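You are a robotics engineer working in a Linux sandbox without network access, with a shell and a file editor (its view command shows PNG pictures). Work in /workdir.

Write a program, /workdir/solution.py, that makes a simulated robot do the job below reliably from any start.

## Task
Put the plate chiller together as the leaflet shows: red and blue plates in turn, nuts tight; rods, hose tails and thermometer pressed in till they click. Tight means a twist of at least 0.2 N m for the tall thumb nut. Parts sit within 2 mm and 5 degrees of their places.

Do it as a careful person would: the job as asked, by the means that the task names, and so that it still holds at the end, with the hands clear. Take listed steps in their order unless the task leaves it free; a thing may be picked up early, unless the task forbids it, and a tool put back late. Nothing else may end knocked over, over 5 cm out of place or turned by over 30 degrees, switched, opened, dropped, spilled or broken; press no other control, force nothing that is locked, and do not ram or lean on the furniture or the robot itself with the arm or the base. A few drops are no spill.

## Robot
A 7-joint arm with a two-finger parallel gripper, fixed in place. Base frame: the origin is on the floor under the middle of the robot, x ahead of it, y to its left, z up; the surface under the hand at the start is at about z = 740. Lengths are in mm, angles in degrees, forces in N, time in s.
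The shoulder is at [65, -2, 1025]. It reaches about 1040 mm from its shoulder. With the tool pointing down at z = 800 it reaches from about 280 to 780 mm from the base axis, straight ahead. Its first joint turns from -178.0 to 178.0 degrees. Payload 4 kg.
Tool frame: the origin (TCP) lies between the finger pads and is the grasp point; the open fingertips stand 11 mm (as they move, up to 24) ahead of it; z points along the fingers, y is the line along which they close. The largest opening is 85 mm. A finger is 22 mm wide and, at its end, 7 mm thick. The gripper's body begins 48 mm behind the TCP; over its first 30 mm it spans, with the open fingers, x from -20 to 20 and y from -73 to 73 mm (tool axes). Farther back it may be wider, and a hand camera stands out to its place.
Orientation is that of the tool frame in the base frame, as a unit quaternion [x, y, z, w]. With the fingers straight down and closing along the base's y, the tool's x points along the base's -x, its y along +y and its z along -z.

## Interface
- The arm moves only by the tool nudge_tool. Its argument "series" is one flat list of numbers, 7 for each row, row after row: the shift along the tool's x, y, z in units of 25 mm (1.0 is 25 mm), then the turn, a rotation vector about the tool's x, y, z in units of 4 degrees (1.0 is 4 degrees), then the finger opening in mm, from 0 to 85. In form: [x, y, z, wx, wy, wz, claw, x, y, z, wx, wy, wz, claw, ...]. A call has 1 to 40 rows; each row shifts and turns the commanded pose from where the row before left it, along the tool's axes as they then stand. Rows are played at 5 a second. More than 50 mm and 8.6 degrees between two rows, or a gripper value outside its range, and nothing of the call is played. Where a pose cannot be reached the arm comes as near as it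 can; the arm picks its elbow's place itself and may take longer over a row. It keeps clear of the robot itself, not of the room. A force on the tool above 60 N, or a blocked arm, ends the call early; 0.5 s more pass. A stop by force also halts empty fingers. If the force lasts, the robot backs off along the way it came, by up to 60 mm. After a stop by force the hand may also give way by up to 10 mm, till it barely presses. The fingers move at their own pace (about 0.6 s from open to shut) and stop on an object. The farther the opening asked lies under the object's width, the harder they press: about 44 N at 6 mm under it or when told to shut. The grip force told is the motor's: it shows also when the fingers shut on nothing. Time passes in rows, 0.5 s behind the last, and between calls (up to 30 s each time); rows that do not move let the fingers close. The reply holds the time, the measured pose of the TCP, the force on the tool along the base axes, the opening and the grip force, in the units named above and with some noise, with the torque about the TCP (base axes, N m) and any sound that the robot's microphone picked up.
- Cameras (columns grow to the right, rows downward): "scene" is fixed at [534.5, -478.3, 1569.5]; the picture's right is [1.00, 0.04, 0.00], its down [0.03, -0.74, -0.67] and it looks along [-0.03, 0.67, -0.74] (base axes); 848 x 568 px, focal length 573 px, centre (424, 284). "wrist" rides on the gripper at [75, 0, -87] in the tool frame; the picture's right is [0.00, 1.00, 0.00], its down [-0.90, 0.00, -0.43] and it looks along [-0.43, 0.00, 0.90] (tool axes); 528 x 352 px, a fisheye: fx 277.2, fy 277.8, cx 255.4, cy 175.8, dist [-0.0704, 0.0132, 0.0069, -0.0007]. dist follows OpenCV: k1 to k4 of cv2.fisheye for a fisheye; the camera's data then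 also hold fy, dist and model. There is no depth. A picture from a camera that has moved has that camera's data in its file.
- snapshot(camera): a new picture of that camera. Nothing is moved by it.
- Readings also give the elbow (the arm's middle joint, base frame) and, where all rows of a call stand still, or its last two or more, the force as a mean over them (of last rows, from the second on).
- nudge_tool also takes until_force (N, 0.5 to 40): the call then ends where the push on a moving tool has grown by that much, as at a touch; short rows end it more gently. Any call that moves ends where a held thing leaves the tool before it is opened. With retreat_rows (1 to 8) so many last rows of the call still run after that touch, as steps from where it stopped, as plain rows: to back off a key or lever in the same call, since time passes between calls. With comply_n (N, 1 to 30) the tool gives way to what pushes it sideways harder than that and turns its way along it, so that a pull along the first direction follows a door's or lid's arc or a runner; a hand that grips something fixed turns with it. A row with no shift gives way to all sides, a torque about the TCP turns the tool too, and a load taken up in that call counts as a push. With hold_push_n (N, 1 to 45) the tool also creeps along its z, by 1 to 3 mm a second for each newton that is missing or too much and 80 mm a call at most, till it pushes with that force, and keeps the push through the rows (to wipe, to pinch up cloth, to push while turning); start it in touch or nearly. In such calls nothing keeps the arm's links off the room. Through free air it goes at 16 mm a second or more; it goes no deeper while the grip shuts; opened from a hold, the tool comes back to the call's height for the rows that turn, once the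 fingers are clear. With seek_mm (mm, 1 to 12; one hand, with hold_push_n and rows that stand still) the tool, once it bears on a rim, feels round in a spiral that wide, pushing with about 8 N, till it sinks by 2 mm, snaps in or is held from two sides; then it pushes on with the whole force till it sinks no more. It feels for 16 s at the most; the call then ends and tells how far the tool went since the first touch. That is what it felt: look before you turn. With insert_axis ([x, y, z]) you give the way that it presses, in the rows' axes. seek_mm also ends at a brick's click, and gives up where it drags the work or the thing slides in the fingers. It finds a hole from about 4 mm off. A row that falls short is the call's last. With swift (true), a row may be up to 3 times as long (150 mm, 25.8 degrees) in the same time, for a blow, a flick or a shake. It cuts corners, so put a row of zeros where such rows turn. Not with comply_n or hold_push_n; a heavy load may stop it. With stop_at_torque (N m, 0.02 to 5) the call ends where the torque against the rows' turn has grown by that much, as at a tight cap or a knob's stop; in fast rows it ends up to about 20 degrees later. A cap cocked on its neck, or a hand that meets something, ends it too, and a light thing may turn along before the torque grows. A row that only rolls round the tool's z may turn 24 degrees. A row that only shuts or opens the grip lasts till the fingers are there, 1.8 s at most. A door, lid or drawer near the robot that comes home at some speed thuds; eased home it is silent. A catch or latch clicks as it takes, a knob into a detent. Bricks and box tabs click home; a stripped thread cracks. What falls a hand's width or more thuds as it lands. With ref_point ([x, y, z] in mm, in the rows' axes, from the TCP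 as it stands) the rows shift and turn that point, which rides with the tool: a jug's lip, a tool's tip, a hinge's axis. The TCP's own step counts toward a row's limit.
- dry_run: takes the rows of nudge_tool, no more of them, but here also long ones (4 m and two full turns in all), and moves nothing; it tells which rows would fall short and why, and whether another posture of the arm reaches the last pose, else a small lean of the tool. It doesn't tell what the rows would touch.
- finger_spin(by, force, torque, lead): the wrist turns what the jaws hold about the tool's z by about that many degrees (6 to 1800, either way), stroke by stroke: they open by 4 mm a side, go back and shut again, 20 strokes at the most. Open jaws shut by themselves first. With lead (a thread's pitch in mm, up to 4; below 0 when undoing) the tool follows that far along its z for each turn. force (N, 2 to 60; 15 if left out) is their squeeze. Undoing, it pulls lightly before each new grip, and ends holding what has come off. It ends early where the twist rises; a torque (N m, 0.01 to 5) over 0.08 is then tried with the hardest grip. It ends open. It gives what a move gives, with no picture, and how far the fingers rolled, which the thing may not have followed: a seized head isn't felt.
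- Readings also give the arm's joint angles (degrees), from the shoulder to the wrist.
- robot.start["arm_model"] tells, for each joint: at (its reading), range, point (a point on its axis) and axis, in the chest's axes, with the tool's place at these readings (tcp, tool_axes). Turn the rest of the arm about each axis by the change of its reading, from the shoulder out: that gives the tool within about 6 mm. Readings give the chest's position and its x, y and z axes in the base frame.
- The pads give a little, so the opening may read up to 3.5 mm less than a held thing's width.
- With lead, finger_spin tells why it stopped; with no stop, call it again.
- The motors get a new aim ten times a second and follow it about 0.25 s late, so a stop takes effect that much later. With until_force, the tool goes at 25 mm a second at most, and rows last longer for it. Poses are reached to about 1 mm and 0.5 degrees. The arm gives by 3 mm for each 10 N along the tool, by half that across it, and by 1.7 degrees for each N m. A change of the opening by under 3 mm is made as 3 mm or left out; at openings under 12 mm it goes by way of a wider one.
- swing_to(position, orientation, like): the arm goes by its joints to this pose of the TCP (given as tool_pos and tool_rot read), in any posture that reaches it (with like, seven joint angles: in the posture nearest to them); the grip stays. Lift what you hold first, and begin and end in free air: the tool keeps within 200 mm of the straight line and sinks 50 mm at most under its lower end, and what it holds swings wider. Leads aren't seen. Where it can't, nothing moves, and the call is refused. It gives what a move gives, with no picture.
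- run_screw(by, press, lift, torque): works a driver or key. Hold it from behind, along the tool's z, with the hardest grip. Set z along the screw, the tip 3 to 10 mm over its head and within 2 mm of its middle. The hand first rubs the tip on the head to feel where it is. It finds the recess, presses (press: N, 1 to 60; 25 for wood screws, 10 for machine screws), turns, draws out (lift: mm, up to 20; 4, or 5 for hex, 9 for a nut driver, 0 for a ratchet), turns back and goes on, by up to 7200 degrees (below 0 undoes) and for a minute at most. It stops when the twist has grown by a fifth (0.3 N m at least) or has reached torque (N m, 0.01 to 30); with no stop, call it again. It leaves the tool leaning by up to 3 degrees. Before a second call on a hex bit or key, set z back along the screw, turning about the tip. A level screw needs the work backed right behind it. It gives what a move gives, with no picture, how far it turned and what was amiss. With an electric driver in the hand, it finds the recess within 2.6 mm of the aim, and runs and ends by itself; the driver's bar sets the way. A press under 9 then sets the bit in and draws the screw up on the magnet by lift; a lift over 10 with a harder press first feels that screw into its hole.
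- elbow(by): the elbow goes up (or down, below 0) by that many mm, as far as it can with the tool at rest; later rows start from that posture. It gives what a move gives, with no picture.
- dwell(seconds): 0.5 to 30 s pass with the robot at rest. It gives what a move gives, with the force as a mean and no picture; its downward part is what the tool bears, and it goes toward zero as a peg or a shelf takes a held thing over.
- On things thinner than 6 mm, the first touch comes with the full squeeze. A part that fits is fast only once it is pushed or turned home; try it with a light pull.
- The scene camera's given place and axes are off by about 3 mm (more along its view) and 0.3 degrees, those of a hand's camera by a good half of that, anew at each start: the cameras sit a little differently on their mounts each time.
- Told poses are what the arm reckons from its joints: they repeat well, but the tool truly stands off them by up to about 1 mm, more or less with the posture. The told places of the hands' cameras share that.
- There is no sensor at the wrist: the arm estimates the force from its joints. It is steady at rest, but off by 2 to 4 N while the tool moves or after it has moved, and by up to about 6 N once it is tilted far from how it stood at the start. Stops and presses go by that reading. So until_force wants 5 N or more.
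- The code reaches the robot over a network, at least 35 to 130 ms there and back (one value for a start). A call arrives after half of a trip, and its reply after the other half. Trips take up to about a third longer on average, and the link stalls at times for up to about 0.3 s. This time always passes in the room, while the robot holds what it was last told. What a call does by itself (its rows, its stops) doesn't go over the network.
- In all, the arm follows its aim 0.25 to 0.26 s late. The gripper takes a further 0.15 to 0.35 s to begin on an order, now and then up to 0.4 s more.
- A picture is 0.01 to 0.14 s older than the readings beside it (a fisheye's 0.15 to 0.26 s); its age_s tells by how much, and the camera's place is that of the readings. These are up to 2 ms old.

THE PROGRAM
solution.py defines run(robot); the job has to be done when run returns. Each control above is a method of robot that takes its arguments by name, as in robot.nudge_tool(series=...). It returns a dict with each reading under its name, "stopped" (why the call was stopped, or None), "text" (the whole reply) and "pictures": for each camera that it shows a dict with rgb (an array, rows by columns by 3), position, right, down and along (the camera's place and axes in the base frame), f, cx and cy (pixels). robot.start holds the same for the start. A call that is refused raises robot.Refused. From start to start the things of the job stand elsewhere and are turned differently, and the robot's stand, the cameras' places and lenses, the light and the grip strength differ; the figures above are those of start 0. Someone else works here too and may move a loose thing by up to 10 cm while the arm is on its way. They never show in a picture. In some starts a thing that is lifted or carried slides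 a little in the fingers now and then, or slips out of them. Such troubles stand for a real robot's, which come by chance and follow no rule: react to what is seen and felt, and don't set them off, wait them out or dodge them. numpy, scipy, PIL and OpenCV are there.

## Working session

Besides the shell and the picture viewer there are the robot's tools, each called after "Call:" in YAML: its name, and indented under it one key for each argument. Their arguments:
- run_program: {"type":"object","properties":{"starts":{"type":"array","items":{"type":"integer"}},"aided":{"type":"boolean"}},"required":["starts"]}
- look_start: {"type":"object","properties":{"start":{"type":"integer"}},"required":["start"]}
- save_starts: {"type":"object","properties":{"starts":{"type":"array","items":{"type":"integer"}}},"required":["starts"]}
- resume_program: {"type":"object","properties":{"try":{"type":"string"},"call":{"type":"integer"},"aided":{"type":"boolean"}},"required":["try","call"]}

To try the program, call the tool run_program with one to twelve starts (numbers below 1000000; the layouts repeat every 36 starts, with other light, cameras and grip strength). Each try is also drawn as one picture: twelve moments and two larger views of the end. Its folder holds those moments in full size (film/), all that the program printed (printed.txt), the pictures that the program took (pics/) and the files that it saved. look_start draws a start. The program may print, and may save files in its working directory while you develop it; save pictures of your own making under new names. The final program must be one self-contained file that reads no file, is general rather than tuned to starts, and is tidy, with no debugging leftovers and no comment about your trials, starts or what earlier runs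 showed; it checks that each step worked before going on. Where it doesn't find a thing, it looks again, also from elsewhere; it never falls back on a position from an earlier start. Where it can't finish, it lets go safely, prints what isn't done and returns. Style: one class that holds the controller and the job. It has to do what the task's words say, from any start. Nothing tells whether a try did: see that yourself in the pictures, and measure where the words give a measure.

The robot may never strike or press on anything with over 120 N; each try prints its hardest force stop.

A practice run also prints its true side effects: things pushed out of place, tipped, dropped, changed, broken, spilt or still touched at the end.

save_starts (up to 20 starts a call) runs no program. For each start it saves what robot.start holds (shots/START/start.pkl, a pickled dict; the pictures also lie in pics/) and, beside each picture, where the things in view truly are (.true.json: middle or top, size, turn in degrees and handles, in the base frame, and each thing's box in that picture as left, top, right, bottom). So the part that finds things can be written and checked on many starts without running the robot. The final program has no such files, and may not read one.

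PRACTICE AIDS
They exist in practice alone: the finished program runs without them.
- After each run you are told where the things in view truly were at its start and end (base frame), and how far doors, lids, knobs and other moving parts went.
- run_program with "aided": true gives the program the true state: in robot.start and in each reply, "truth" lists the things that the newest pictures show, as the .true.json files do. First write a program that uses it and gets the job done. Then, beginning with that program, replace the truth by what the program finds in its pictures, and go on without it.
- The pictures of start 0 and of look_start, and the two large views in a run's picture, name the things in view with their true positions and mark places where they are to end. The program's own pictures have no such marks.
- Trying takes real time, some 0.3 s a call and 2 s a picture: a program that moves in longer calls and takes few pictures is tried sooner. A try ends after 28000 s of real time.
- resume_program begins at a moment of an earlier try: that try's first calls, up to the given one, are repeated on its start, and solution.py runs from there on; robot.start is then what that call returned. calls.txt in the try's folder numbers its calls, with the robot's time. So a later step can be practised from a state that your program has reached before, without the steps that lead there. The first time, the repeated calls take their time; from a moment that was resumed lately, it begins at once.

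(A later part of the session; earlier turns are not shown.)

View /workdir/start0/pics/000_scene.png

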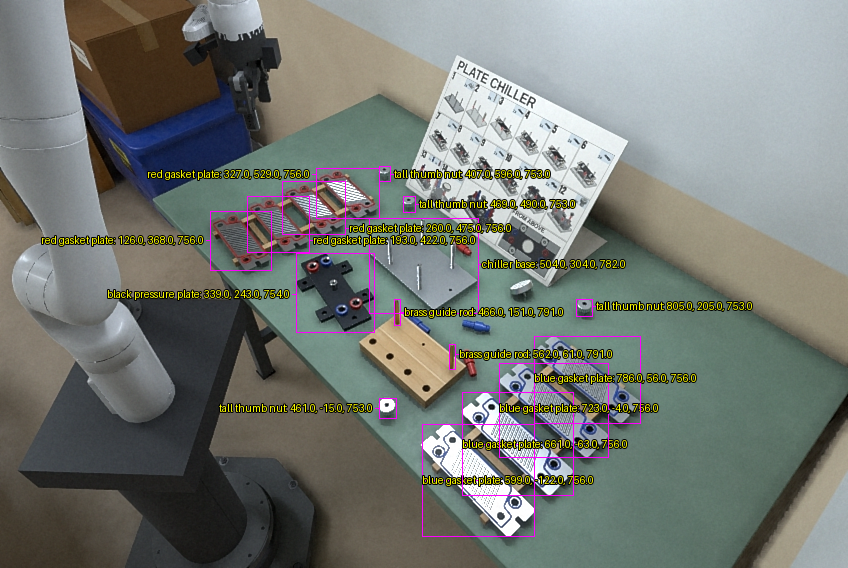

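Call:
run_program:
  starts: [0,2,13,21]

```text
start 0: the program ran to its end; ended at 1796 s after 1084 calls; force stops 0; side effects: none; picture: runs/014_start0/film.png
truly, at the start (base frame, mm): chiller base middle [504.0, 304.0, 782.0], turned -47.0 degrees; red gasket plate middle [126.0, 368.0, 756.0], turned -51.0 degrees; red gasket plate middle [193.0, 422.0, 756.0], turned -51.0 degrees; red gasket plate middle [260.0, 475.0, 756.0], turned -51.0 degrees; red gasket plate middle [327.0, 529.0, 756.0], turned -51.0 degrees; blue gasket plate middle [599.0, -122.0, 756.0], turned -46.0 degrees; blue gasket plate middle [661.0, -63.0, 756.0], turned -46.0 degrees; blue gasket plate middle [723.0, -4.0, 756.0], turned -46.0 degrees; blue gasket plate middle [786.0, 56.0, 756.0], turned -46.0 degrees; black pressure plate middle [339.0, 243.0, 754.0], turned -56.0 degrees; brass guide rod middle [466.0, 151.0, 791.0], turned -44.0 degrees; brass guide rod middle [562.0, 61.0, 791.0], turned -44.0 degrees; tall thumb nut middle [407.0, 596.0, 753.0], turned 97.0 degrees; tall thumb nut middle [469.0, 490.0, 753.0], turned 19.0 degrees; tall thumb nut middle [461.0, -15.0, 753.0], turned 174.0 degrees; tall thumb nut middle [805.0, 205.0, 753.0], turned 76.0 degrees
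truly, at the end (base frame, mm): chiller base middle [504.0, 304.0, 782.0], turned -47.0 degrees; red gasket plate middle [503.0, 304.0, 757.0], turned 133.0 degrees; red gasket plate middle [504.0, 304.0, 765.0], turned 133.0 degrees; red gasket plate middle [503.0, 303.0, 772.0], turned 133.0 degrees; red gasket plate middle [504.0, 303.0, 781.0], turned 132.0 degrees; blue gasket plate middle [504.0, 304.0, 761.0], turned -47.0 degrees; blue gasket plate middle [504.0, 304.0, 768.0], turned -47.0 degrees; blue gasket plate middle [503.0, 304.0, 777.0], turned -47.0 degrees; blue gasket plate middle [504.0, 303.0, 785.0], turned -48.0 degrees; black pressure plate middle [505.0, 303.0, 801.0], turned 132.0 degrees; brass guide rod middle [560.0, 242.0, 782.0], turned -38.0 degrees; brass guide rod middle [447.0, 366.0, 782.0], turned 3.0 degrees; tall thumb nut middle [502.0, 243.0, 810.0], turned -126.0 degrees; tall thumb nut middle [443.0, 308.0, 811.0], turned 3.0 degrees; tall thumb nut middle [564.0, 300.0, 811.0], turned -167.0 degrees; tall thumb nut middle [505.0, 364.0, 811.0], turned 42.0 degrees
Stopped: the fingers do not get round the thumb nut. Not done: thumb nuts, hose tails, thermometer

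start 2: the program ran to its end; ended at 363 s after 138 calls; force stops 0; side effects: none; picture: runs/014_start2/film.png
truly, at the start (base frame, mm): chiller base middle [610.0, 90.0, 782.0], turned -90.0 degrees; red gasket plate middle [477.0, 443.0, 756.0], turned -95.0 degrees; red gasket plate middle [562.0, 436.0, 756.0], turned -95.0 degrees; red gasket plate middle [648.0, 428.0, 756.0], turned -95.0 degrees; red gasket plate middle [734.0, 421.0, 756.0], turned -95.0 degrees; blue gasket plate middle [500.0, -240.0, 756.0], turned -113.0 degrees; blue gasket plate middle [579.0, -273.0, 756.0], turned -113.0 degrees; blue gasket plate middle [659.0, -307.0, 756.0], turned -113.0 degrees; blue gasket plate middle [738.0, -340.0, 756.0], turned -113.0 degrees; black pressure plate middle [440.0, 185.0, 754.0], turned -90.0 degrees; brass guide rod middle [500.0, 28.0, 791.0], turned -92.0 degrees; brass guide rod middle [496.0, -104.0, 791.0], turned -92.0 degrees; tall thumb nut middle [386.0, 366.0, 753.0], turned 84.0 degrees; tall thumb nut middle [571.0, 224.0, 753.0], turned 124.0 degrees; tall thumb nut middle [374.0, 31.0, 753.0], turned 66.0 degrees; tall thumb nut middle [739.0, -49.0, 753.0], turned -54.0 degrees
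truly, at the end (base frame, mm): chiller base middle [610.0, 90.0, 782.0], turned -90.0 degrees; red gasket plate middle [477.0, 443.0, 756.0], turned -95.0 degrees; red gasket plate middle [562.0, 436.0, 756.0], turned -95.0 degrees; red gasket plate middle [648.0, 428.0, 756.0], turned -95.0 degrees; red gasket plate middle [734.0, 421.0, 756.0], turned -95.0 degrees; blue gasket plate middle [500.0, -240.0, 756.0], turned -113.0 degrees; blue gasket plate middle [579.0, -273.0, 756.0], turned -113.0 degrees; blue gasket plate middle [659.0, -307.0, 756.0], turned -113.0 degrees; blue gasket plate middle [738.0, -340.0, 756.0], turned -113.0 degrees; black pressure plate middle [440.0, 185.0, 754.0], turned -90.0 degrees; brass guide rod middle [610.0, 6.0, 782.0], turned -90.0 degrees; brass guide rod middle [688.0, 265.0, 744.0], turned -80.0 degrees; tall thumb nut middle [571.0, 224.0, 753.0], turned 124.0 degrees; tall thumb nut middle [374.0, 31.0, 753.0], turned 66.0 degrees; tall thumb nut middle [739.0, -49.0, 753.0], turned -54.0 degrees; red hose tail middle [348.0, -28.0, 749.0], turned 142.0 degrees
Trying again: the guide rod did not click.
Trying again: the guide rod did not click.
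Trying again: the guide rod did not click.
Trying again: the guide rod did not click.
Trying again: the guide rod did not click.
Trying again: the guide rod did not click.
Trying again: the guide rod did not click.
Trying again: the guide rod did not click.
Stopped: a guide rod could not be put in its place. Not done: guide rods, gasket plates, pressure plate, thumb nuts, hose tails, thermometer

start 13: the program ran to its end; ended at 1811 s after 1148 calls; force stops 0; side effects: none; picture: runs/014_start13/film.png
truly, at the start (base frame, mm): chiller base middle [535.0, 273.0, 782.0], turned -17.0 degrees; red gasket plate middle [174.0, 373.0, 756.0], turned -45.0 degrees; red gasket plate middle [234.0, 434.0, 756.0], turned -45.0 degrees; red gasket plate middle [295.0, 495.0, 756.0], turned -45.0 degrees; red gasket plate middle [356.0, 555.0, 756.0], turned -45.0 degrees; blue gasket plate middle [667.0, -87.0, 756.0], turned -53.0 degrees; blue gasket plate middle [735.0, -35.0, 756.0], turned -53.0 degrees; blue gasket plate middle [803.0, 17.0, 756.0], turned -53.0 degrees; blue gasket plate middle [871.0, 70.0, 756.0], turned -53.0 degrees; black pressure plate middle [355.0, 196.0, 754.0], turned -45.0 degrees; brass guide rod middle [465.0, 110.0, 791.0], turned -49.0 degrees; brass guide rod middle [552.0, 11.0, 791.0], turned -49.0 degrees; tall thumb nut middle [316.0, 105.0, 753.0], turned -168.0 degrees; tall thumb nut middle [457.0, 422.0, 753.0], turned -127.0 degrees; tall thumb nut middle [738.0, 141.0, 753.0], turned -60.0 degrees; tall thumb nut middle [692.0, 188.0, 753.0], turned 54.0 degrees
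truly, at the end (base frame, mm): chiller base middle [535.0, 273.0, 782.0], turned -17.0 degrees; red gasket plate middle [534.0, 273.0, 757.0], turned 163.0 degrees; red gasket plate middle [535.0, 274.0, 764.0], turned 163.0 degrees; red gasket plate middle [534.0, 274.0, 772.0], turned 163.0 degrees; red gasket plate middle [535.0, 273.0, 781.0], turned 162.0 degrees; blue gasket plate middle [534.0, 274.0, 761.0], turned -17.0 degrees; blue gasket plate middle [534.0, 274.0, 768.0], turned -17.0 degrees; blue gasket plate middle [535.0, 273.0, 776.0], turned -17.0 degrees; blue gasket plate middle [535.0, 273.0, 785.0], turned -18.0 degrees; black pressure plate middle [536.0, 274.0, 801.0], turned -18.0 degrees; brass guide rod middle [615.0, 248.0, 782.0], turned -37.0 degrees; brass guide rod middle [455.0, 299.0, 782.0], turned -17.0 degrees; tall thumb nut middle [590.0, 300.0, 810.0], turned 108.0 degrees; tall thumb nut middle [480.0, 246.0, 811.0], turned -119.0 degrees; tall thumb nut middle [506.0, 327.0, 811.0], turned -118.0 degrees; tall thumb nut middle [564.0, 220.0, 810.0], turned -172.0 degrees
Stopped: the fingers do not get round the thumb nut. Not done: thumb nuts, hose tails, thermometer

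start 21: the program ran to its end; ended at 1887 s after 1115 calls; force stops 0; side effects: none; picture: runs/014_start21/film.png
truly, at the start (base frame, mm): chiller base middle [515.0, 309.0, 782.0], turned -22.0 degrees; red gasket plate middle [134.0, 407.0, 756.0], turned -45.0 degrees; red gasket plate middle [195.0, 467.0, 756.0], turned -45.0 degrees; red gasket plate middle [256.0, 527.0, 756.0], turned -45.0 degrees; red gasket plate middle [317.0, 588.0, 756.0], turned -45.0 degrees; blue gasket plate middle [712.0, -91.0, 756.0], turned -30.0 degrees; blue gasket plate middle [754.0, -16.0, 756.0], turned -30.0 degrees; blue gasket plate middle [796.0, 59.0, 756.0], turned -30.0 degrees; blue gasket plate middle [839.0, 134.0, 756.0], turned -30.0 degrees; black pressure plate middle [294.0, 221.0, 754.0], turned 89.0 degrees; brass guide rod middle [485.0, 107.0, 791.0], turned -46.0 degrees; brass guide rod middle [577.0, 12.0, 791.0], turned -46.0 degrees; tall thumb nut middle [396.0, 125.0, 753.0], turned 58.0 degrees; tall thumb nut middle [424.0, 445.0, 753.0], turned -141.0 degrees; tall thumb nut middle [639.0, 67.0, 753.0], turned -146.0 degrees; tall thumb nut middle [440.0, 161.0, 753.0], turned -22.0 degrees
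truly, at the end (base frame, mm): chiller base middle [515.0, 309.0, 782.0], turned -22.0 degrees; red gasket plate middle [516.0, 309.0, 757.0], turned 158.0 degrees; red gasket plate middle [515.0, 310.0, 764.0], turned 158.0 degrees; red gasket plate middle [516.0, 309.0, 772.0], turned 158.0 degrees; red gasket plate middle [517.0, 309.0, 781.0], turned 158.0 degrees; blue gasket plate middle [516.0, 309.0, 761.0], turned -22.0 degrees; blue gasket plate middle [515.0, 309.0, 768.0], turned -22.0 degrees; blue gasket plate middle [516.0, 309.0, 776.0], turned -22.0 degrees; blue gasket plate middle [516.0, 309.0, 785.0], turned -22.0 degrees; black pressure plate middle [517.0, 309.0, 801.0], turned -22.0 degrees; brass guide rod middle [593.0, 277.0, 782.0], turned -37.0 degrees; brass guide rod middle [438.0, 341.0, 782.0], turned 8.0 degrees; tall thumb nut middle [572.0, 331.0, 811.0], turned 64.0 degrees; tall thumb nut middle [540.0, 253.0, 810.0], turned 4.0 degrees; tall thumb nut middle [491.0, 364.0, 811.0], turned -163.0 degrees; tall thumb nut middle [459.0, 287.0, 811.0], turned 36.0 degrees
Trying again: the guide rod is not where it was.
Trying again: the blue gasket plate is not where it was.
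Trying again: the thumb nut is not where it was.
Trying again: the thumb nut is not where it was.
Trying again: the thumb nut is not where it was.
Trying again: there is no way to grip the red hose tail.
Trying again: there is no way to grip the red hose tail.
Trying again: there is no way to grip the red hose tail.
Trying again: there is no way to grip the red hose tail.
Trying again: there is no way to grip the red hose tail.
Trying again: there is no way to grip the red hose tail.
Trying again: there is no way to grip the red hose tail.
Trying again: there is no way to grip the red hose tail.
Stopped: a red hose tail could not be put in its place. Not done: hose tails, thermometer
```

```bash
cd /workdir; sed -n '28,135p' runs/014_start0/log.txt | cut -c1-190
```

```text
      guide rod [562.2  59.7 754. ] y-43.5 t0.0 m0.60
      red hose tail [599.4 345.3 749. ] y130.9 t90.0 m0.55
      red hose tail [589.7 104.5 749. ] y-76.7 t90.0 m0.46
      blue hose tail [483.5 178.2 749. ] y-41.2 t90.0 m0.54
      blue hose tail [631.6 154.7 749. ] y164.0 t90.0 m0.51
      thermometer [705.4 237.1 742.5] y124.1 t43.6 m0.52
      thumb nut [461.2 -16.7 740. ] y0.0 t0.0 m0.64
      thumb nut [406.3 597.  740. ] y0.0 t0.0 m0.58
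      thumb nut [805.7 205.  740. ] y0.0 t0.0 m0.57
      thumb nut [468.5 489.9 740. ] y0.0 t0.0 m0.53
      red rack [225.3 449.  740. ] y128.8 t0.0 m0.00
      blue rack [693.1 -34.9 740. ] y133.2 t0.0 m0.00
  78.1  install ('rod', None)
  78.1    take guide rod [466.7 150.8 754. ] y-43.5 t0.0 m0.58 lean 0 open 24 cost 0.1
  83.9     travel: [467.3 151.1 887.2] e[ 0.6  0.3 -0.1] j[11. -7.  3.]
  85.5     feel: short 0.2 at [467.1 150.9 865.5] e[0.4 0.1 0.2]
  86.6     confirm: #10 True guide rod [465.1 151.1 754. ] y-43.5 t0.0 m0.62
  90.1     feel: short -0.4 at [465.  152.  816.9] e[-0.1  0.9 -0.4]
  92.8    take: open 8.0 F44 at [-0.2  0.  63. ]
  95.3     travel: [560.2 241.7 836.3] e[0.1 0.3 0.3] j[10. -8.  3.]
  96.5     sight_hold: #11 at [-0.2 -0.  66. ] m0.34 tilt 0.0
  96.5      confirm: #11 True base [502.4 303.4 740. ] y132.8 t0.0 m0.81
  98.5    line_up: miss [ -0.9   0.4 -15.9]
 100.3    feel: short 0.8 at [560.1 241.6 808.3] e[-0.1  0.3  0.8]
 102.5         > [559.7 241.7 806.3] F [-1.1, 1.2, 0.2] g 8.0 ['the tool went since the first touch: [-0.6, 0.0, -1.6]', 'heard: snap', 'stopped in row 8: it sank and bears again, or is held
 102.5    press: 25 [559.7 241.7 806.3] F[-1.1, 1.2, 0.2] clicked True
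 105.2  install: done cpu 24
 105.2  install ('rod', None)
 105.2    take guide rod [562.2  59.7 754. ] y-43.5 t0.0 m0.60 lean 0 open 24 cost 0.1
 108.1     travel: [562.6  60.2 888.5] e[0.4 0.5 1.2] j[ 14. -10.   3.]
 109.8     feel: short 0.4 at [562.5  59.8 865.7] e[0.3 0.1 0.4]
 110.9     confirm: #12 True guide rod [561.   60.1 754. ] y-43.5 t0.0 m0.51
 114.4     feel: short 0.7 at [561.4  60.2 818. ] e[0.4 0.1 0.7]
 116.9    take: open 7.7 F44 at [-0.4  0.  64. ]
 120.7     travel: [445.8 365.7 837.2] e[0.1 0.2 0.2] j[ 3. -2.  6.]
 121.8     sight_hold: #13 at [-0.4  0.  67. ] m0.37 tilt 0.1
 121.8      confirm: #13 True base [502.7 303.3 740. ] y132.8 t0.0 m0.74
 123.8    line_up: miss [ -0.2   0.  -15.1]
 125.7    feel: short 0.8 at [446.6 365.7 809.3] e[0.6 0.  0.8]
 128.7         > [446.7 365.2 806.2] F [-0.4, -0.4, 0.0] g 7.7 ['the tool went since the first touch: [-0.1, -0.5, -2.8]', 'heard: snap', 'stopped in row 8: it sank and bears again, or is he
 128.7    press: 25 [446.7 365.2 806.2] F[-0.4, -0.4, 0.0] clicked True
 131.4  install: done cpu 25
 131.4  install ('plate', 'red')
 131.4    take red gasket plate [124.4 367.9 754. ] y128.8 t0.0 m0.79 lean 0 open 60 cost 7.2
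 137.7     travel: [124.4 367.6 812.3] e[ 0.  -0.3  0.4] j[-18.  17.  32.]
 139.3     feel: short 0.4 at [124.6 368.4 790.3] e[0.2 0.5 0.4]
 140.4     confirm: #14 True red gasket plate [124.9 367.7 754. ] y128.6 t0.0 m0.76
 142.8     feel: short 0.1 at [124.7 368.1 771.3] e[-0.2  0.4  0.1]
 145.2     feel: short 0.1 at [124.7 367.7 762.3] e[-0.2 -0.   0.1]
 148.2    take: open 55.6 F43 at [-0.5  0.   8.6]
 154.9     travel: [503.9 303.4 846.4] e[ 0.9  0.4 -0.2] j[ 26. -21. -65.]
 156.0     sight_hold: #15 at [-1.5  0.8  9.5] m0.66 tilt 0.6
 156.0      confirm: #15 True base [502.5 303.6 740. ] y132.8 t0.0 m0.74
 158.3    line_up: miss [  0.6   0.  -67.8]
 161.3    feel: short -0.8 at [503.5 303.4 775.5] e[ 0.2  0.6 -0.8]
 165.6      confirm: #16 True base [502.6 303.6 740. ] y132.7 t0.0 m0.70
 165.6    lies_flat: True d[-0.7  0.1 -1.4] red gasket plate [502.  303.7 753.6] y-47.4 t0.6 m0.76
 165.6  install: done cpu 25
 165.6  install ('plate', 'blue')
 165.6    take blue gasket plate [ 600.  -124.1  754. ] y133.9 t0.0 m0.62 lean 0 open 60 cost 6.9
 169.1      swing: [ 35.   37.9   0.8  79.9   0.1  62.1 -81.6]
 173.3     travel: [ 599.9 -124.5  811.5] e[-0.1 -0.4 -0.4] j[  0.  -0. -33.]
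 175.0     feel: short -1.1 at [ 599.3 -124.2  788.8] e[-0.7 -0.1 -1.1]
 176.1     confirm: #17 True blue gasket plate [ 597.5 -122.4  754. ] y133.8 t0.0 m0.77
 178.4     feel: short -0.6 at [ 597.5 -121.9  770.6] e[-0.   0.5 -0.6]
 180.9     feel: short -0.8 at [ 597.  -121.8  761.4] e[-0.5  0.6 -0.8]
 183.9    take: open 55.6 F43 at [0.3 0.  7.9]
 188.1     travel: [502.4 304.1 845.9] e[-0.   0.2 -0. ] j[  2.  -1. -80.]
 189.3     sight_hold: #18 at [-0.6  0.7  8.6] m0.64 tilt 0.5
 189.3      confirm: #18 True base [502.6 303.9 740. ] y132.6 t0.0 m0.67
 191.7    line_up: miss [  0.    0.4 -63.5]
 194.6    feel: short 0.0 at [503.8 303.9 780.5] e[1.  0.3 0. ]
 198.8      confirm: #19 True base [502.6 303.6 740. ] y132.6 t0.0 m0.66
 198.8    lies_flat: True d[ 0.5 -0.3 -1.5] blue gasket plate [503.1 303.3 757.7] y132.6 t0.5 m0.75
 198.8  install: done cpu 26
 198.8  install ('plate', 'red')
 198.8    take red gasket plate [191.8 421.8 754. ] y128.8 t0.0 m0.75 lean 0 open 60 cost 7.4
 205.7     travel: [192.6 421.8 811.7] e[ 0.8 -0.  -0.2] j[-41.  39.  22.]
 207.4     feel: short 0.3 at [192.4 422.6 790.2] e[0.6 0.8 0.3]
 208.5     confirm: #20 True red gasket plate [191.9 421.4 754. ] y128.6 t0.0 m0.78
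 210.8     feel: short 0.3 at [192.9 421.7 771.5] e[1.  0.3 0.3]
 213.3     feel: short -0.5 at [193.  421.8 761.7] e[ 1.1  0.4 -0.5]
 216.3    take: open 55.6 F43 at [0.4 0.  8.1]
 220.8      swing: [ 70.7  27.1  -2.4 100.1   1.3  52.9  54.9]
 227.2     travel: [502.6 304.3 845.9] e[ 0.2  0.5 -0.2] j[ 42. -34. -56.]
 228.4     sight_hold: #21 at [-0.9  0.9 15.5] m0.71 tilt 0.1
 228.4      confirm: #21 True base [502.5 303.9 740. ] y132.7 t0.0 m0.78
 230.6    line_up: miss [ -0.5   1.1 -59.3]
 233.4    feel: short -0.2 at [503.8 302.8 784.4] e[ 0.1 -0.5 -0.2]
 237.5      confirm: #22 True base [502.4 304.  740. ] y132.6 t0.0 m0.67
 237.5    lies_flat: True d[-0.1 -0.9 -1.2] red gasket plate [502.3 303.1 762.2] y-47.5 t0.7 m0.77
 237.5  install: done cpu 27
 237.5  install ('plate', 'blue')
 237.5    take blue gasket plate [661.3 -64.9 754. ] y133.2 t0.0 m0.61 lean 0 open 60 cost 7.1
 241.5      swing: [ 34.8  38.1   0.8  79.5  -0.4  62.5 -81.4]
 245.6     travel: [661.2 -65.  811.5] e[-0.1 -0.1 -0.4] j[  2.  -2. -40.]
 247.3     feel: short -0.7 at [661.6 -64.7 789.2] e[ 0.3  0.2 -0.7]
 248.4     confirm: #23 True blue gasket plate [660.1 -63.1 754. ] y133.7 t0.0 m0.79
 250.7     feel: short -0.1 at [659.9 -62.7 771.1] e[-0.2  0.4 -0.1]
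 253.2     feel: short 0.9 at [660.6 -63.1 763.1] e[0.5 0.  0.9]
 256.2    take: open 55.6 F44 at [-0.3 -0.   8.5]
 260.2     travel: [502.8 304.3 846.9] e[0.2 0.6 0.4] j[  3.  -2. -80.]
 261.4     sight_hold: #24 at [-0.6  0.7  9.2] m0.65 tilt 0.6
 261.4      confirm: #24 True base [502.5 303.8 740. ] y132.8 t0.0 m0.68
 263.7    line_up: miss [ -0.4   0.4 -55.1]
 266.2    feel: short -0.2 at [504.3 303.7 788.7] e[ 0.9  0.3 -0.2]
 270.2      confirm: #25 True base [502.8 303.3 740. ] y132.6 t0.0 m0.62
 270.2    lies_flat: True d[ 0.7  0.  -1.4] blue gasket plate [503.5 303.3 766.2] y133.1 t0.6 m0.76
```

View /workdir/runs/014_start2/film.png

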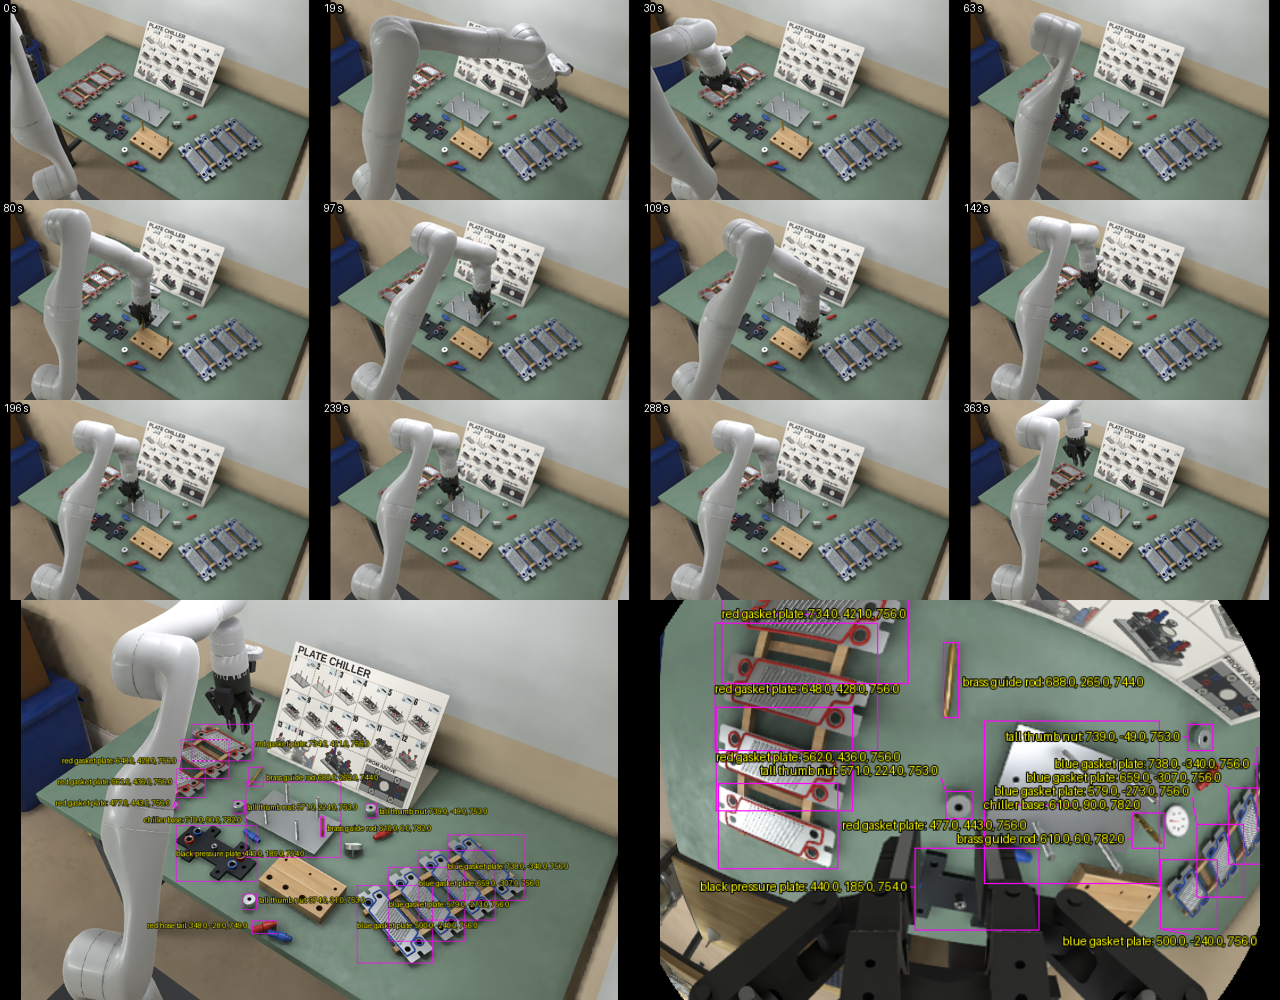

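```bash
cd /workdir; for d in runs/014_*; do echo $d; ls -l --time-style=full-iso $d | awk '{print $7,$9}' | tr '\n' ' '; echo; ls -l --time-style=full-iso $d/pics | awk '{print substr($7,1,8)}' | sed -n '2p;20p;60p;100p;$p' | tr '\n' ' '; echo;  done; sed -n '40,75p' runs/014_start2/log.txt | cut -c1-210; nproc; uptime
```

```text
runs/014_start0
  00:00:00.000000000 calls.txt 02:32:27.671372983 film 00:00:00.000000000 film.png 02:31:32.664059619 log.txt 02:31:29.173332097 pics 02:31:29.507375595 printed.txt 02:31:32.667375453 shots.pk 00:24:38.780586180 solution.py 
00:00:00 00:00:00 00:00:00 00:00:00 00:00:00 
runs/014_start13
  00:00:00.000000000 calls.txt 02:36:27.315362221 film 00:00:00.000000000 film.png 02:35:35.607364543 log.txt 02:35:32.971892927 pics 02:35:33.311364646 printed.txt 02:35:35.607364543 shots.pk 00:24:38.361615763 solution.py 
00:00:00 00:00:00 00:00:00 00:00:00 00:00:00 
runs/014_start2
  00:00:00.000000000 calls.txt 00:39:01.283678650 film 00:00:00.000000000 film.png 00:38:30.559680030 log.txt 00:37:00.552372227 pics 00:38:12.967680820 printed.txt 00:38:30.559680030 shots.pk 00:24:38.546889906 solution.py 
00:00:00 00:00:00 00:00:00 
runs/014_start21
  00:00:00.000000000 calls.txt 02:25:10.279392626 film 00:00:00.000000000 film.png 02:23:50.747396197 log.txt 02:23:03.426454340 pics 02:23:48.907396280 printed.txt 02:23:50.747396197 shots.pk 00:24:38.756981022 solution.py 
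00:00:00 00:00:00 00:00:00 00:00:00 00:00:00 
  68.3      swing: [ 21.2  25.6  -1.8 102.8   0.7  51.7  92.9]
  73.5     travel: [503.5  28.7 887.4] e[ 0.5 -0.5  0.1] j[ 29. -18.  11.]
  75.1     feel: short 0.3 at [503.5  29.3 865.6] e[0.5 0.1 0.3]
  76.2     confirm: #10 True guide rod [502.9  29.1 754. ] y-92.0 t0.0 m0.40
  79.5     feel: short -0.4 at [503.   28.2 816.9] e[ 0.1 -0.9 -0.4]
  82.3    take: open 8.0 F48 at [-0.7  0.  63.4]
  85.8      swing: [ 3.7 27.3  0.2 99.7 -0.3 53.  -5.5]
  88.0     travel: [613.6   7.6 836.2] e[-0.2 -0.2 -0.2] j[ 1. -0. -1.]
  89.1     sight_hold: #11 at [-0.7  0.  63.4] m0.07 tilt 0.0
  89.1      confirm: #11 True base [610.4  90.4 740. ] y90.0 t0.0 m0.66
  91.1    line_up: miss [ -0.4   0.1 -15.4]
  92.9    feel: short 3.2 at [612.1   6.4 808.1] e[ 0.9 -0.3  3.2]
  95.6         > [613.3   6.  806.4] F [-1.5, 0.2, 1.6] g 8.0 ['the tool went since the first touch: [1.0, -0.3, -1.9]', 'heard: snap', 'stopped in row 8: it sank and bears again, or is held from two sides; the
  95.6    press: 25 [613.3   6.  806.4] F[-1.5, 0.2, 1.6] clicked True
  98.4  install: done cpu 17
  98.4  install ('rod', None)
  98.4    take guide rod [ 498.5 -102.6  754. ] y-92.0 t0.0 m0.55 lean 0 open 24 cost 0.1
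 101.0     travel: [ 497.6 -102.8  887.3] e[-0.9 -0.2  0. ] j[ 4. -3. -0.]
 102.5     feel: short -0.4 at [ 498.5 -103.2  864.9] e[ 0.  -0.6 -0.4]
 103.6     confirm: #12 True guide rod [ 498.3 -103.5  754. ] y-92.0 t0.0 m0.41
 107.0     feel: short -1.0 at [ 498.4 -103.6  816.3] e[ 0.1 -0.1 -1. ]
 109.5    take: open 7.6 F48 at [-0.3  0.  62.5]
 113.0     travel: [610.  174.6 835.9] e[-0.6  0.2  0.4] j[-4.  3. -5.]
 114.1     sight_hold: #13 at [-0.3  0.  62.5] m0.17 tilt 0.1
 114.1      confirm: #13 True base [610.6  90.2 740. ] y90.1 t0.0 m0.70
 116.5    line_up: miss [ -0.3  -1.  -16.1]
 118.3    feel: short 4.0 at [611.5 175.1 808. ] e[1.1 0.2 4. ]
 135.1         > [614.7 175.2 806.5] F [-3.4, 2.8, 5.1] g 7.6 ['the tool went since the first touch: [3.2, 0.3, -1.2]']
 135.1    press: 25 [614.7 175.2 806.5] F[-3.4, 2.8, 5.1] clicked False
 138.1    press: 42 [619.4 176.4 779.2] F[-10.4, -2.1, 42.2] clicked False
 138.1    !! push_in the guide rod did not click [619.4 176.4 779.2] [15.7 52.8 -3.2 74.9  3.3 51.6 -4.4]
 142.3     travel: [610.5 174.6 834.6] e[-0.2  0.3 -0.9] j[-3.  3. -4.]
 143.4     sight_hold: #14 at [-0.3  0.  62.5] m0.17 tilt 0.1
 143.4      confirm: #14 True base [610.6  90.3 740. ] y90.1 t0.0 m0.67
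 145.4    line_up: miss [  0.5   0.5 -15.5]
 147.2    feel: short -0.8 at [610.5 174.5 803.2] e[-0.1  0.2 -0.8]
2
 02:37:28 up  5:31,  0 users,  load average: 0.14, 0.06, 0.02
```

```bash
cd /workdir; grep -n "install ('cover" runs/014_start0/log.txt; sed -n "/install ('cover/,\$p" runs/014_start0/log.txt | grep -v "stopped in row\|the tool went" | cut -c1-170 | head -75;  tail -40 runs/014_start0/log.txt | cut -c1-200
```

```text
213: 429.8  install ('cover', None)
 429.8  install ('cover', None)
 429.8    take pressure plate [338.3 242.7 740. ] y123.7 t0.0 m0.73 lean 0 open 30 cost 1.7
 438.4     travel: [338.5 242.2 826.4] e[ 0.2 -0.5  0.1] j[-40.  34.  49.]
 440.0     feel: short 0.1 at [339.2 242.3 804.4] e[ 0.9 -0.4  0.1]
 441.1     confirm: #39 True pressure plate [338.8 242.5 740. ] y123.7 t0.0 m0.68
 443.9     feel: short 0.4 at [339.4 242.  776.2] e[ 0.6 -0.5  0.4]
 446.3    take: open 14.0 F44 at [ 0.6 -0.  36.3]
 450.8      swing: [ 40.3  19.1  -0.6 113.4   0.2  47.4  82.6]
 458.4     travel: [503.1 303.4 877.2] e[ 0.8 -0.7 -0.1] j[ 41. -30. -59.]
 459.5     sight_hold: #40 at [-0.3  1.1 41.2] m0.70 tilt 0.2
 459.5      confirm: #40 True base [502.7 303.5 740. ] y132.7 t0.0 m0.64
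 462.0    line_up: miss [  0.5   0.3 -38.6]
 464.4    feel: short 2.5 at [504.1 304.5 830.3] e[ 0.5 -0.   2.5]
 469.4      confirm: #41 True base [502.5 303.5 740. ] y132.7 t0.0 m0.70
 469.4      confirm: #41 True pressure plate [503.  303.8 788.6] y-47.2 t0.0 m0.70
 469.4    lies_flat: True d[ 0. -0.  0.] pressure plate [503.  303.8 788.6] y-47.2 t0.1 m0.70
 469.4  install: done cpu 32
 469.4  install ('nut', None)
 469.4    take thumb nut [461.2 -16.7 740. ] y0.0 t0.0 m0.64 lean 0 open 42 cost 0.0
 473.6      swing: [ 34.9  38.1   0.7  79.7  -0.3  62.3 -81.9]
 477.5     travel: [460.5 -17.1 824.9] e[-0.7 -0.4  0.1] j[-10.   8.  -5.]
 479.1     feel: short -0.5 at [460.3 -16.7 802.3] e[-0.9  0.  -0.5]
 480.2     confirm: #42 True thumb nut [459.7 -15.6 740. ] y0.0 t0.0 m0.50
 483.3     feel: short -0.7 at [459.4 -16.2 766.1] e[-0.3 -0.6 -0.7]
 486.4    take: open 24.8 F44 at [ 0.4  0.  26.2]
 489.8     travel: [563.  299.  866.8] e[-0.  -0.3 -0.4] j[-25.  20.  19.]
 490.9     sight_hold: #43 at [ 0.4 -0.1 24.6] m0.56 tilt 0.1
 490.9      confirm: #43 True base [502.6 303.  740. ] y132.8 t0.0 m0.65
 490.9      confirm: #43 True pressure plate [502.5 303.1 788.6] y-47.6 t0.0 m0.61
 493.2    line_up: miss [  0.2  -0.6 -21.7]
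 495.4    feel: short 3.1 at [564.2 298.8 831. ] e[ 1.1 -0.5  3.1]
 499.6     travel: [563.3 299.  865.8] e[-0.  -0.2 -0.2] j[-21.  17.   8.]
 500.7      confirm: #44 True base [502.8 303.1 740. ] y132.7 t0.0 m0.67
 500.7      confirm: #44 True pressure plate [503.  303.7 788.6] y-46.9 t0.0 m0.59
 503.4     feel: short -0.7 at [563.  299.2 839.7] e[-0.5 -0.  -0.7]
 659.4     wring: True twist 0.57 j7 -71
 661.5    tighten: 1959 deg
 661.5  install: done cpu 33
 661.5  install ('nut', None)
 661.5    take thumb nut [468.5 489.9 740. ] y0.0 t0.0 m0.53 lean 0 open 42 cost 0.8
 666.6     travel: [468.1 489.7 824.6] e[-0.4 -0.2 -0.2] j[-40.  36.   6.]
 668.2     feel: short 0.3 at [468.9 489.8 803.1] e[ 0.4 -0.1  0.3]
 669.4     confirm: #45 True thumb nut [467.8 489.2 740. ] y0.0 t0.0 m0.55
 672.5     feel: short -0.1 at [468.2 488.7 766.7] e[ 0.4 -0.5 -0.1]
 675.0    take: open 25.5 F44 at [ 0.3 -0.  27.1]
 679.1      swing: [49.7 52.  -1.  51.9  0.7 76.1 24.5]
 681.2     travel: [441.9 306.9 868.6] e[0.  0.2 0.5] j[ 2. -1. 20.]
 682.3     sight_hold: #46 at [ 0.3 -0.  26.3] m0.51 tilt 0.0
 682.3      confirm: #46 True base [502.7 303.6 740. ] y132.9 t0.0 m0.74
 682.3      confirm: #46 True pressure plate [502.9 304.7 788.6] y-47.1 t0.0 m0.41
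 684.8    line_up: miss [  0.5  -0.  -21.7]
 687.2    feel: short 2.1 at [442.5 306.6 831.7] e[ 0.8 -0.3  2.1]
 691.0     travel: [442.1 307.4 865.5] e[ 0.1  0.2 -0.5] j[ 1. -1. 21.]
 692.1      confirm: #47 True base [502.7 303.4 740. ] y133.0 t0.0 m0.70
 692.1      confirm: #47 True pressure plate [502.5 304.7 788.6] y-47.4 t0.0 m0.44
 694.9     feel: short 0.3 at [441.6 306.8 840.7] e[-0.4 -0.1  0.3]
 755.3     wring: False twist -0.05 j7 -36
 798.4     wring: False twist 0.03 j7 -28
 904.2     wring: False twist 0.03 j7 -164
 945.5     wring: False twist 0.14 j7 22
 985.5     wring: False twist 0.28 j7 54
1024.4     wring: False twist 0.00 j7 63
1035.6     wring: True twist 0.48 j7 122
1037.7    tighten: 1982 deg
1037.7  install: done cpu 36
1037.7  install ('nut', None)
1037.7    take thumb nut [406.3 597.  740. ] y0.0 t0.0 m0.58 lean 0 open 42 cost 0.5
1039.8      swing: [  0.8  59.9 -81.8  89.5  60.5  83.2 125.7]
1048.7     travel: [406.2 596.6 824.5] e[-0.1 -0.4 -0.3] j[-44.  41. -28.]
1050.4     feel: short -0.3 at [406.1 596.7 802.5] e[-0.2 -0.3 -0.3]
1051.5     confirm: #48 True thumb nut [405.7 595.9 740. ] y0.0 t0.0 m0.54
1054.6     feel: short -0.1 at [405.9 595.  766.7] e[ 0.2 -0.9 -0.1]
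1057.0    take: open 25.5 F44 at [ 0.3  0.  27.1]
1061.6      swing: [ 59.4  63.5  -1.5  27.3   1.2  89.5 -15.1]
1064.8     travel: [501.4 242.1 867.7] e[-0.3 -0.3 -0.4] j[ 2. -1.  1.]
1677.1    tighten: 2009 deg
1677.1  install: done cpu 40
1681.9    swing: [ 38.3  42.7  -2.2  70.7   2.1  66.3 103.4]
1684.0   travel: [563.3 298.3 866.2] e[-0.  -0.4  0.2] j[ 7. -6. 74.]
1685.2    confirm: #54 True base [502.2 302.8 740. ] y132.7 t0.0 m0.70
1685.2    confirm: #54 True pressure plate [504.2 303.4 788.6] y-47.7 t0.0 m0.43
1687.9   feel: short 0.3 at [562.8 299.2 840.7] e[-0.4  0.3  0.3]
1693.0       > [563.4 299.8 840.4] F [-0.1, 0.8, -0.1] g 24.8 ['stopped in row 2: the torque grew by the amount asked; the commanded pose is now the measured one']
1697.5   wring: True twist 0.57 j7 99
1699.6  tighten: 17 deg
1703.1    swing: [ 29.4  44.2  -2.   67.7   1.   67.9 119.9]
1704.7   travel: [501.1 241.6 866.3] e[-0.1  0.   0.3] j[  3.  -2. 102.]
1705.8    confirm: #55 True base [502.4 303.2 740. ] y132.4 t0.0 m0.58
1705.8    confirm: #55 False pressure plate [504.5 303.8 788.6] y-48.0 t0.0 m0.33
1708.7   feel: short 0.2 at [501.1 241.7 840.6] e[-0.1  0.5  0.2]
1713.3       > [501.8 242.8 840.1] F [-0.1, 0.6, 0.3] g 24.8 ['stopped in row 1: the torque grew by the amount asked; the commanded pose is now the measured one']
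1718.3   wring: True twist 0.49 j7 109
1720.4  tighten: 14 deg
1723.5    swing: [ 28.3  33.8  -0.3  87.9  -0.1  57.8 126.5]
1725.9   travel: [504.7 363.6 866.9] e[ 1.1 -1.5  0.9] j[  1.  -1. 111.]
1727.0    confirm: #56 True base [503.6 301.6 740. ] y132.5 t0.0 m0.60
1727.0    confirm: #56 False pressure plate [505.7 302.2 788.6] y-48.1 t0.0 m0.27
1730.6   feel: short -0.4 at [504.5 366.3 840. ] e[-0.   0.4 -0.4]
1735.1       > [504.7 364.8 840.7] F [-1.6, -1.6, 0.0] g 25.2 ['stopped in row 1: the torque grew by the amount asked; the commanded pose is now the measured one']
1752.5   wring: True twist 0.49 j7 96
1755.4  tighten: 33 deg
1757.0   travel: [440.4 305.7 865.6] e[ 0.4 -0.4 -0.4] j[-16.  12.  86.]
1758.1    confirm: #57 False base [503.6 301.6 740. ] y132.3 t0.0 m0.25
1763.1     travel: [576.5 203.3 971.5] e[ 2.  -1.4 -0.6] j[10. -6. 17.]
1767.0     travel: [440.7 402.9 971.8] e[ 1.1 -0.3 -0.3] j[10. -6. -8.]
1770.9   travel: [436.9 308.5 865.1] e[ 1.6 -0.2 -0.9] j[ 9. -7. -2.]
1772.1    confirm: #60 False base [501.9 303.6 740. ] y132.0 t0.0 m0.24
1775.1     travel: [574.5 206.8 971.5] e[ 1.2 -0.2 -0.6] j[11. -7. 18.]
1778.7     travel: [438.7 404.9 971.7] e[ 1.2 -0.  -0.4] j[ 9. -5. -9.]
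1782.7   travel: [430.  309.1 865.7] e[ 1.2 -0.9 -0.3] j[10. -7. -2.]
1783.9    confirm: #63 False base [501.9 303.5 740. ] y131.5 t0.0 m0.18
1787.8     travel: [573.7 207.7 972.6] e[0.4 0.7 0.5] j[10. -6. 17.]
1792.1     travel: [438.9 405.  971.4] e[ 1.4  0.1 -0.7] j[ 9. -6. -8.]
1793.2   !! tighten the fingers do not get round the thumb nut [438.8 403.9 971.8] [51.4 36.4  9.  69.  -5.6 75.  -8.5]
1796.2  END cpu 43
```

```bash
cd /workdir; head -3 runs/014_start0/calls.txt | cut -c1-200; awk 'NR>=225 && NR<=300' runs/014_start0/calls.txt | cut -c1-130; sed -n "/^ 503.4/,/^ 945.5/p" runs/014_start0/log.txt | grep ">" | cut -c1-190
```

```text
1 6.4 s swing_to
2 7.7 s nudge_tool
3 8.8 s dwell
225 387.5 s nudge_tool
226 388.6 s dwell
227 388.7 s snapshot
228 392.3 s nudge_tool
229 394.1 s nudge_tool
230 398.6 s nudge_tool
231 399.4 s nudge_tool
232 400.3 s nudge_tool
233 401.4 s nudge_tool
234 406.2 s nudge_tool
235 407.8 s nudge_tool
236 409.0 s dwell
237 409.1 s snapshot
238 410.1 s nudge_tool
239 411.3 s nudge_tool
240 412.7 s nudge_tool
241 413.8 s nudge_tool
242 415.7 s nudge_tool
243 416.7 s nudge_tool
244 420.6 s nudge_tool
245 421.8 s dwell
246 421.9 s snapshot
247 423.3 s nudge_tool
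248 424.1 s nudge_tool
249 425.9 s nudge_tool
250 427.4 s nudge_tool
251 428.6 s nudge_tool
252 429.8 s dwell
253 429.9 s snapshot
254 438.4 s nudge_tool
255 440.0 s nudge_tool
256 441.1 s dwell
257 441.3 s snapshot
258 442.2 s nudge_tool
259 443.9 s nudge_tool
260 445.3 s nudge_tool
261 446.3 s nudge_tool
262 447.9 s nudge_tool
263 450.8 s swing_to
264 458.4 s nudge_tool
265 459.5 s dwell
266 459.7 s snapshot
267 461.2 s nudge_tool
268 462.0 s nudge_tool
269 464.4 s nudge_tool
270 466.7 s nudge_tool
271 468.2 s nudge_tool
272 469.4 s dwell
273 469.5 s snapshot
274 470.9 s nudge_tool
275 473.6 s swing_to
276 477.5 s nudge_tool
277 479.1 s nudge_tool
278 480.2 s dwell
279 480.4 s snapshot
280 481.3 s nudge_tool
281 483.3 s nudge_tool
282 485.4 s nudge_tool
283 486.4 s nudge_tool
284 489.8 s nudge_tool
285 490.9 s dwell
286 491.1 s snapshot
287 492.3 s nudge_tool
288 493.2 s nudge_tool
289 495.4 s nudge_tool
290 497.3 s nudge_tool
291 498.3 s nudge_tool
292 499.6 s nudge_tool
293 500.7 s dwell
294 500.9 s snapshot
295 501.8 s nudge_tool
296 503.4 s nudge_tool
297 506.2 s nudge_tool
298 507.0 s nudge_tool
299 508.7 s nudge_tool
300 516.9 s nudge_tool
 654.8         > [565.3 299.5 836.8] F [-1.6, -0.1, 1.4] g 24.8 ['stopped in row 10: the torque grew by the amount asked; the commanded pose is now the measured one']
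 687.2         > [442.5 306.6 831.7] F [-1.6, -0.2, 1.0] g 25.5 ['stopped in row 8: the force on the tool changed by as much as was asked; the commanded pose now lies on the ro']
 725.1         > [443.2 308.4 839. ] F [-1.8, -1.6, 0.3] g 25.2 ['stopped in row 4: the torque grew by the amount asked; the commanded pose is now the measured one']
 767.6         > [442.4 309.1 839.7] F [-2.6, 0.2, 0.0] g 24.8 ['stopped in row 5: the torque grew by the amount asked; the commanded pose is now the measured one']
 888.2         > [442.8 305.8 837.6] F [-3.3, 1.1, 1.2] g 24.8 ['stopped in row 13: the torque grew by the amount asked; the commanded pose is now the measured one']
 914.5         > [441.7 307.6 840.9] F [-4.1, 0.9, 0.2] g 25.9 ['stopped in row 1: the torque grew by the amount asked; the commanded pose is now the measured one']
```

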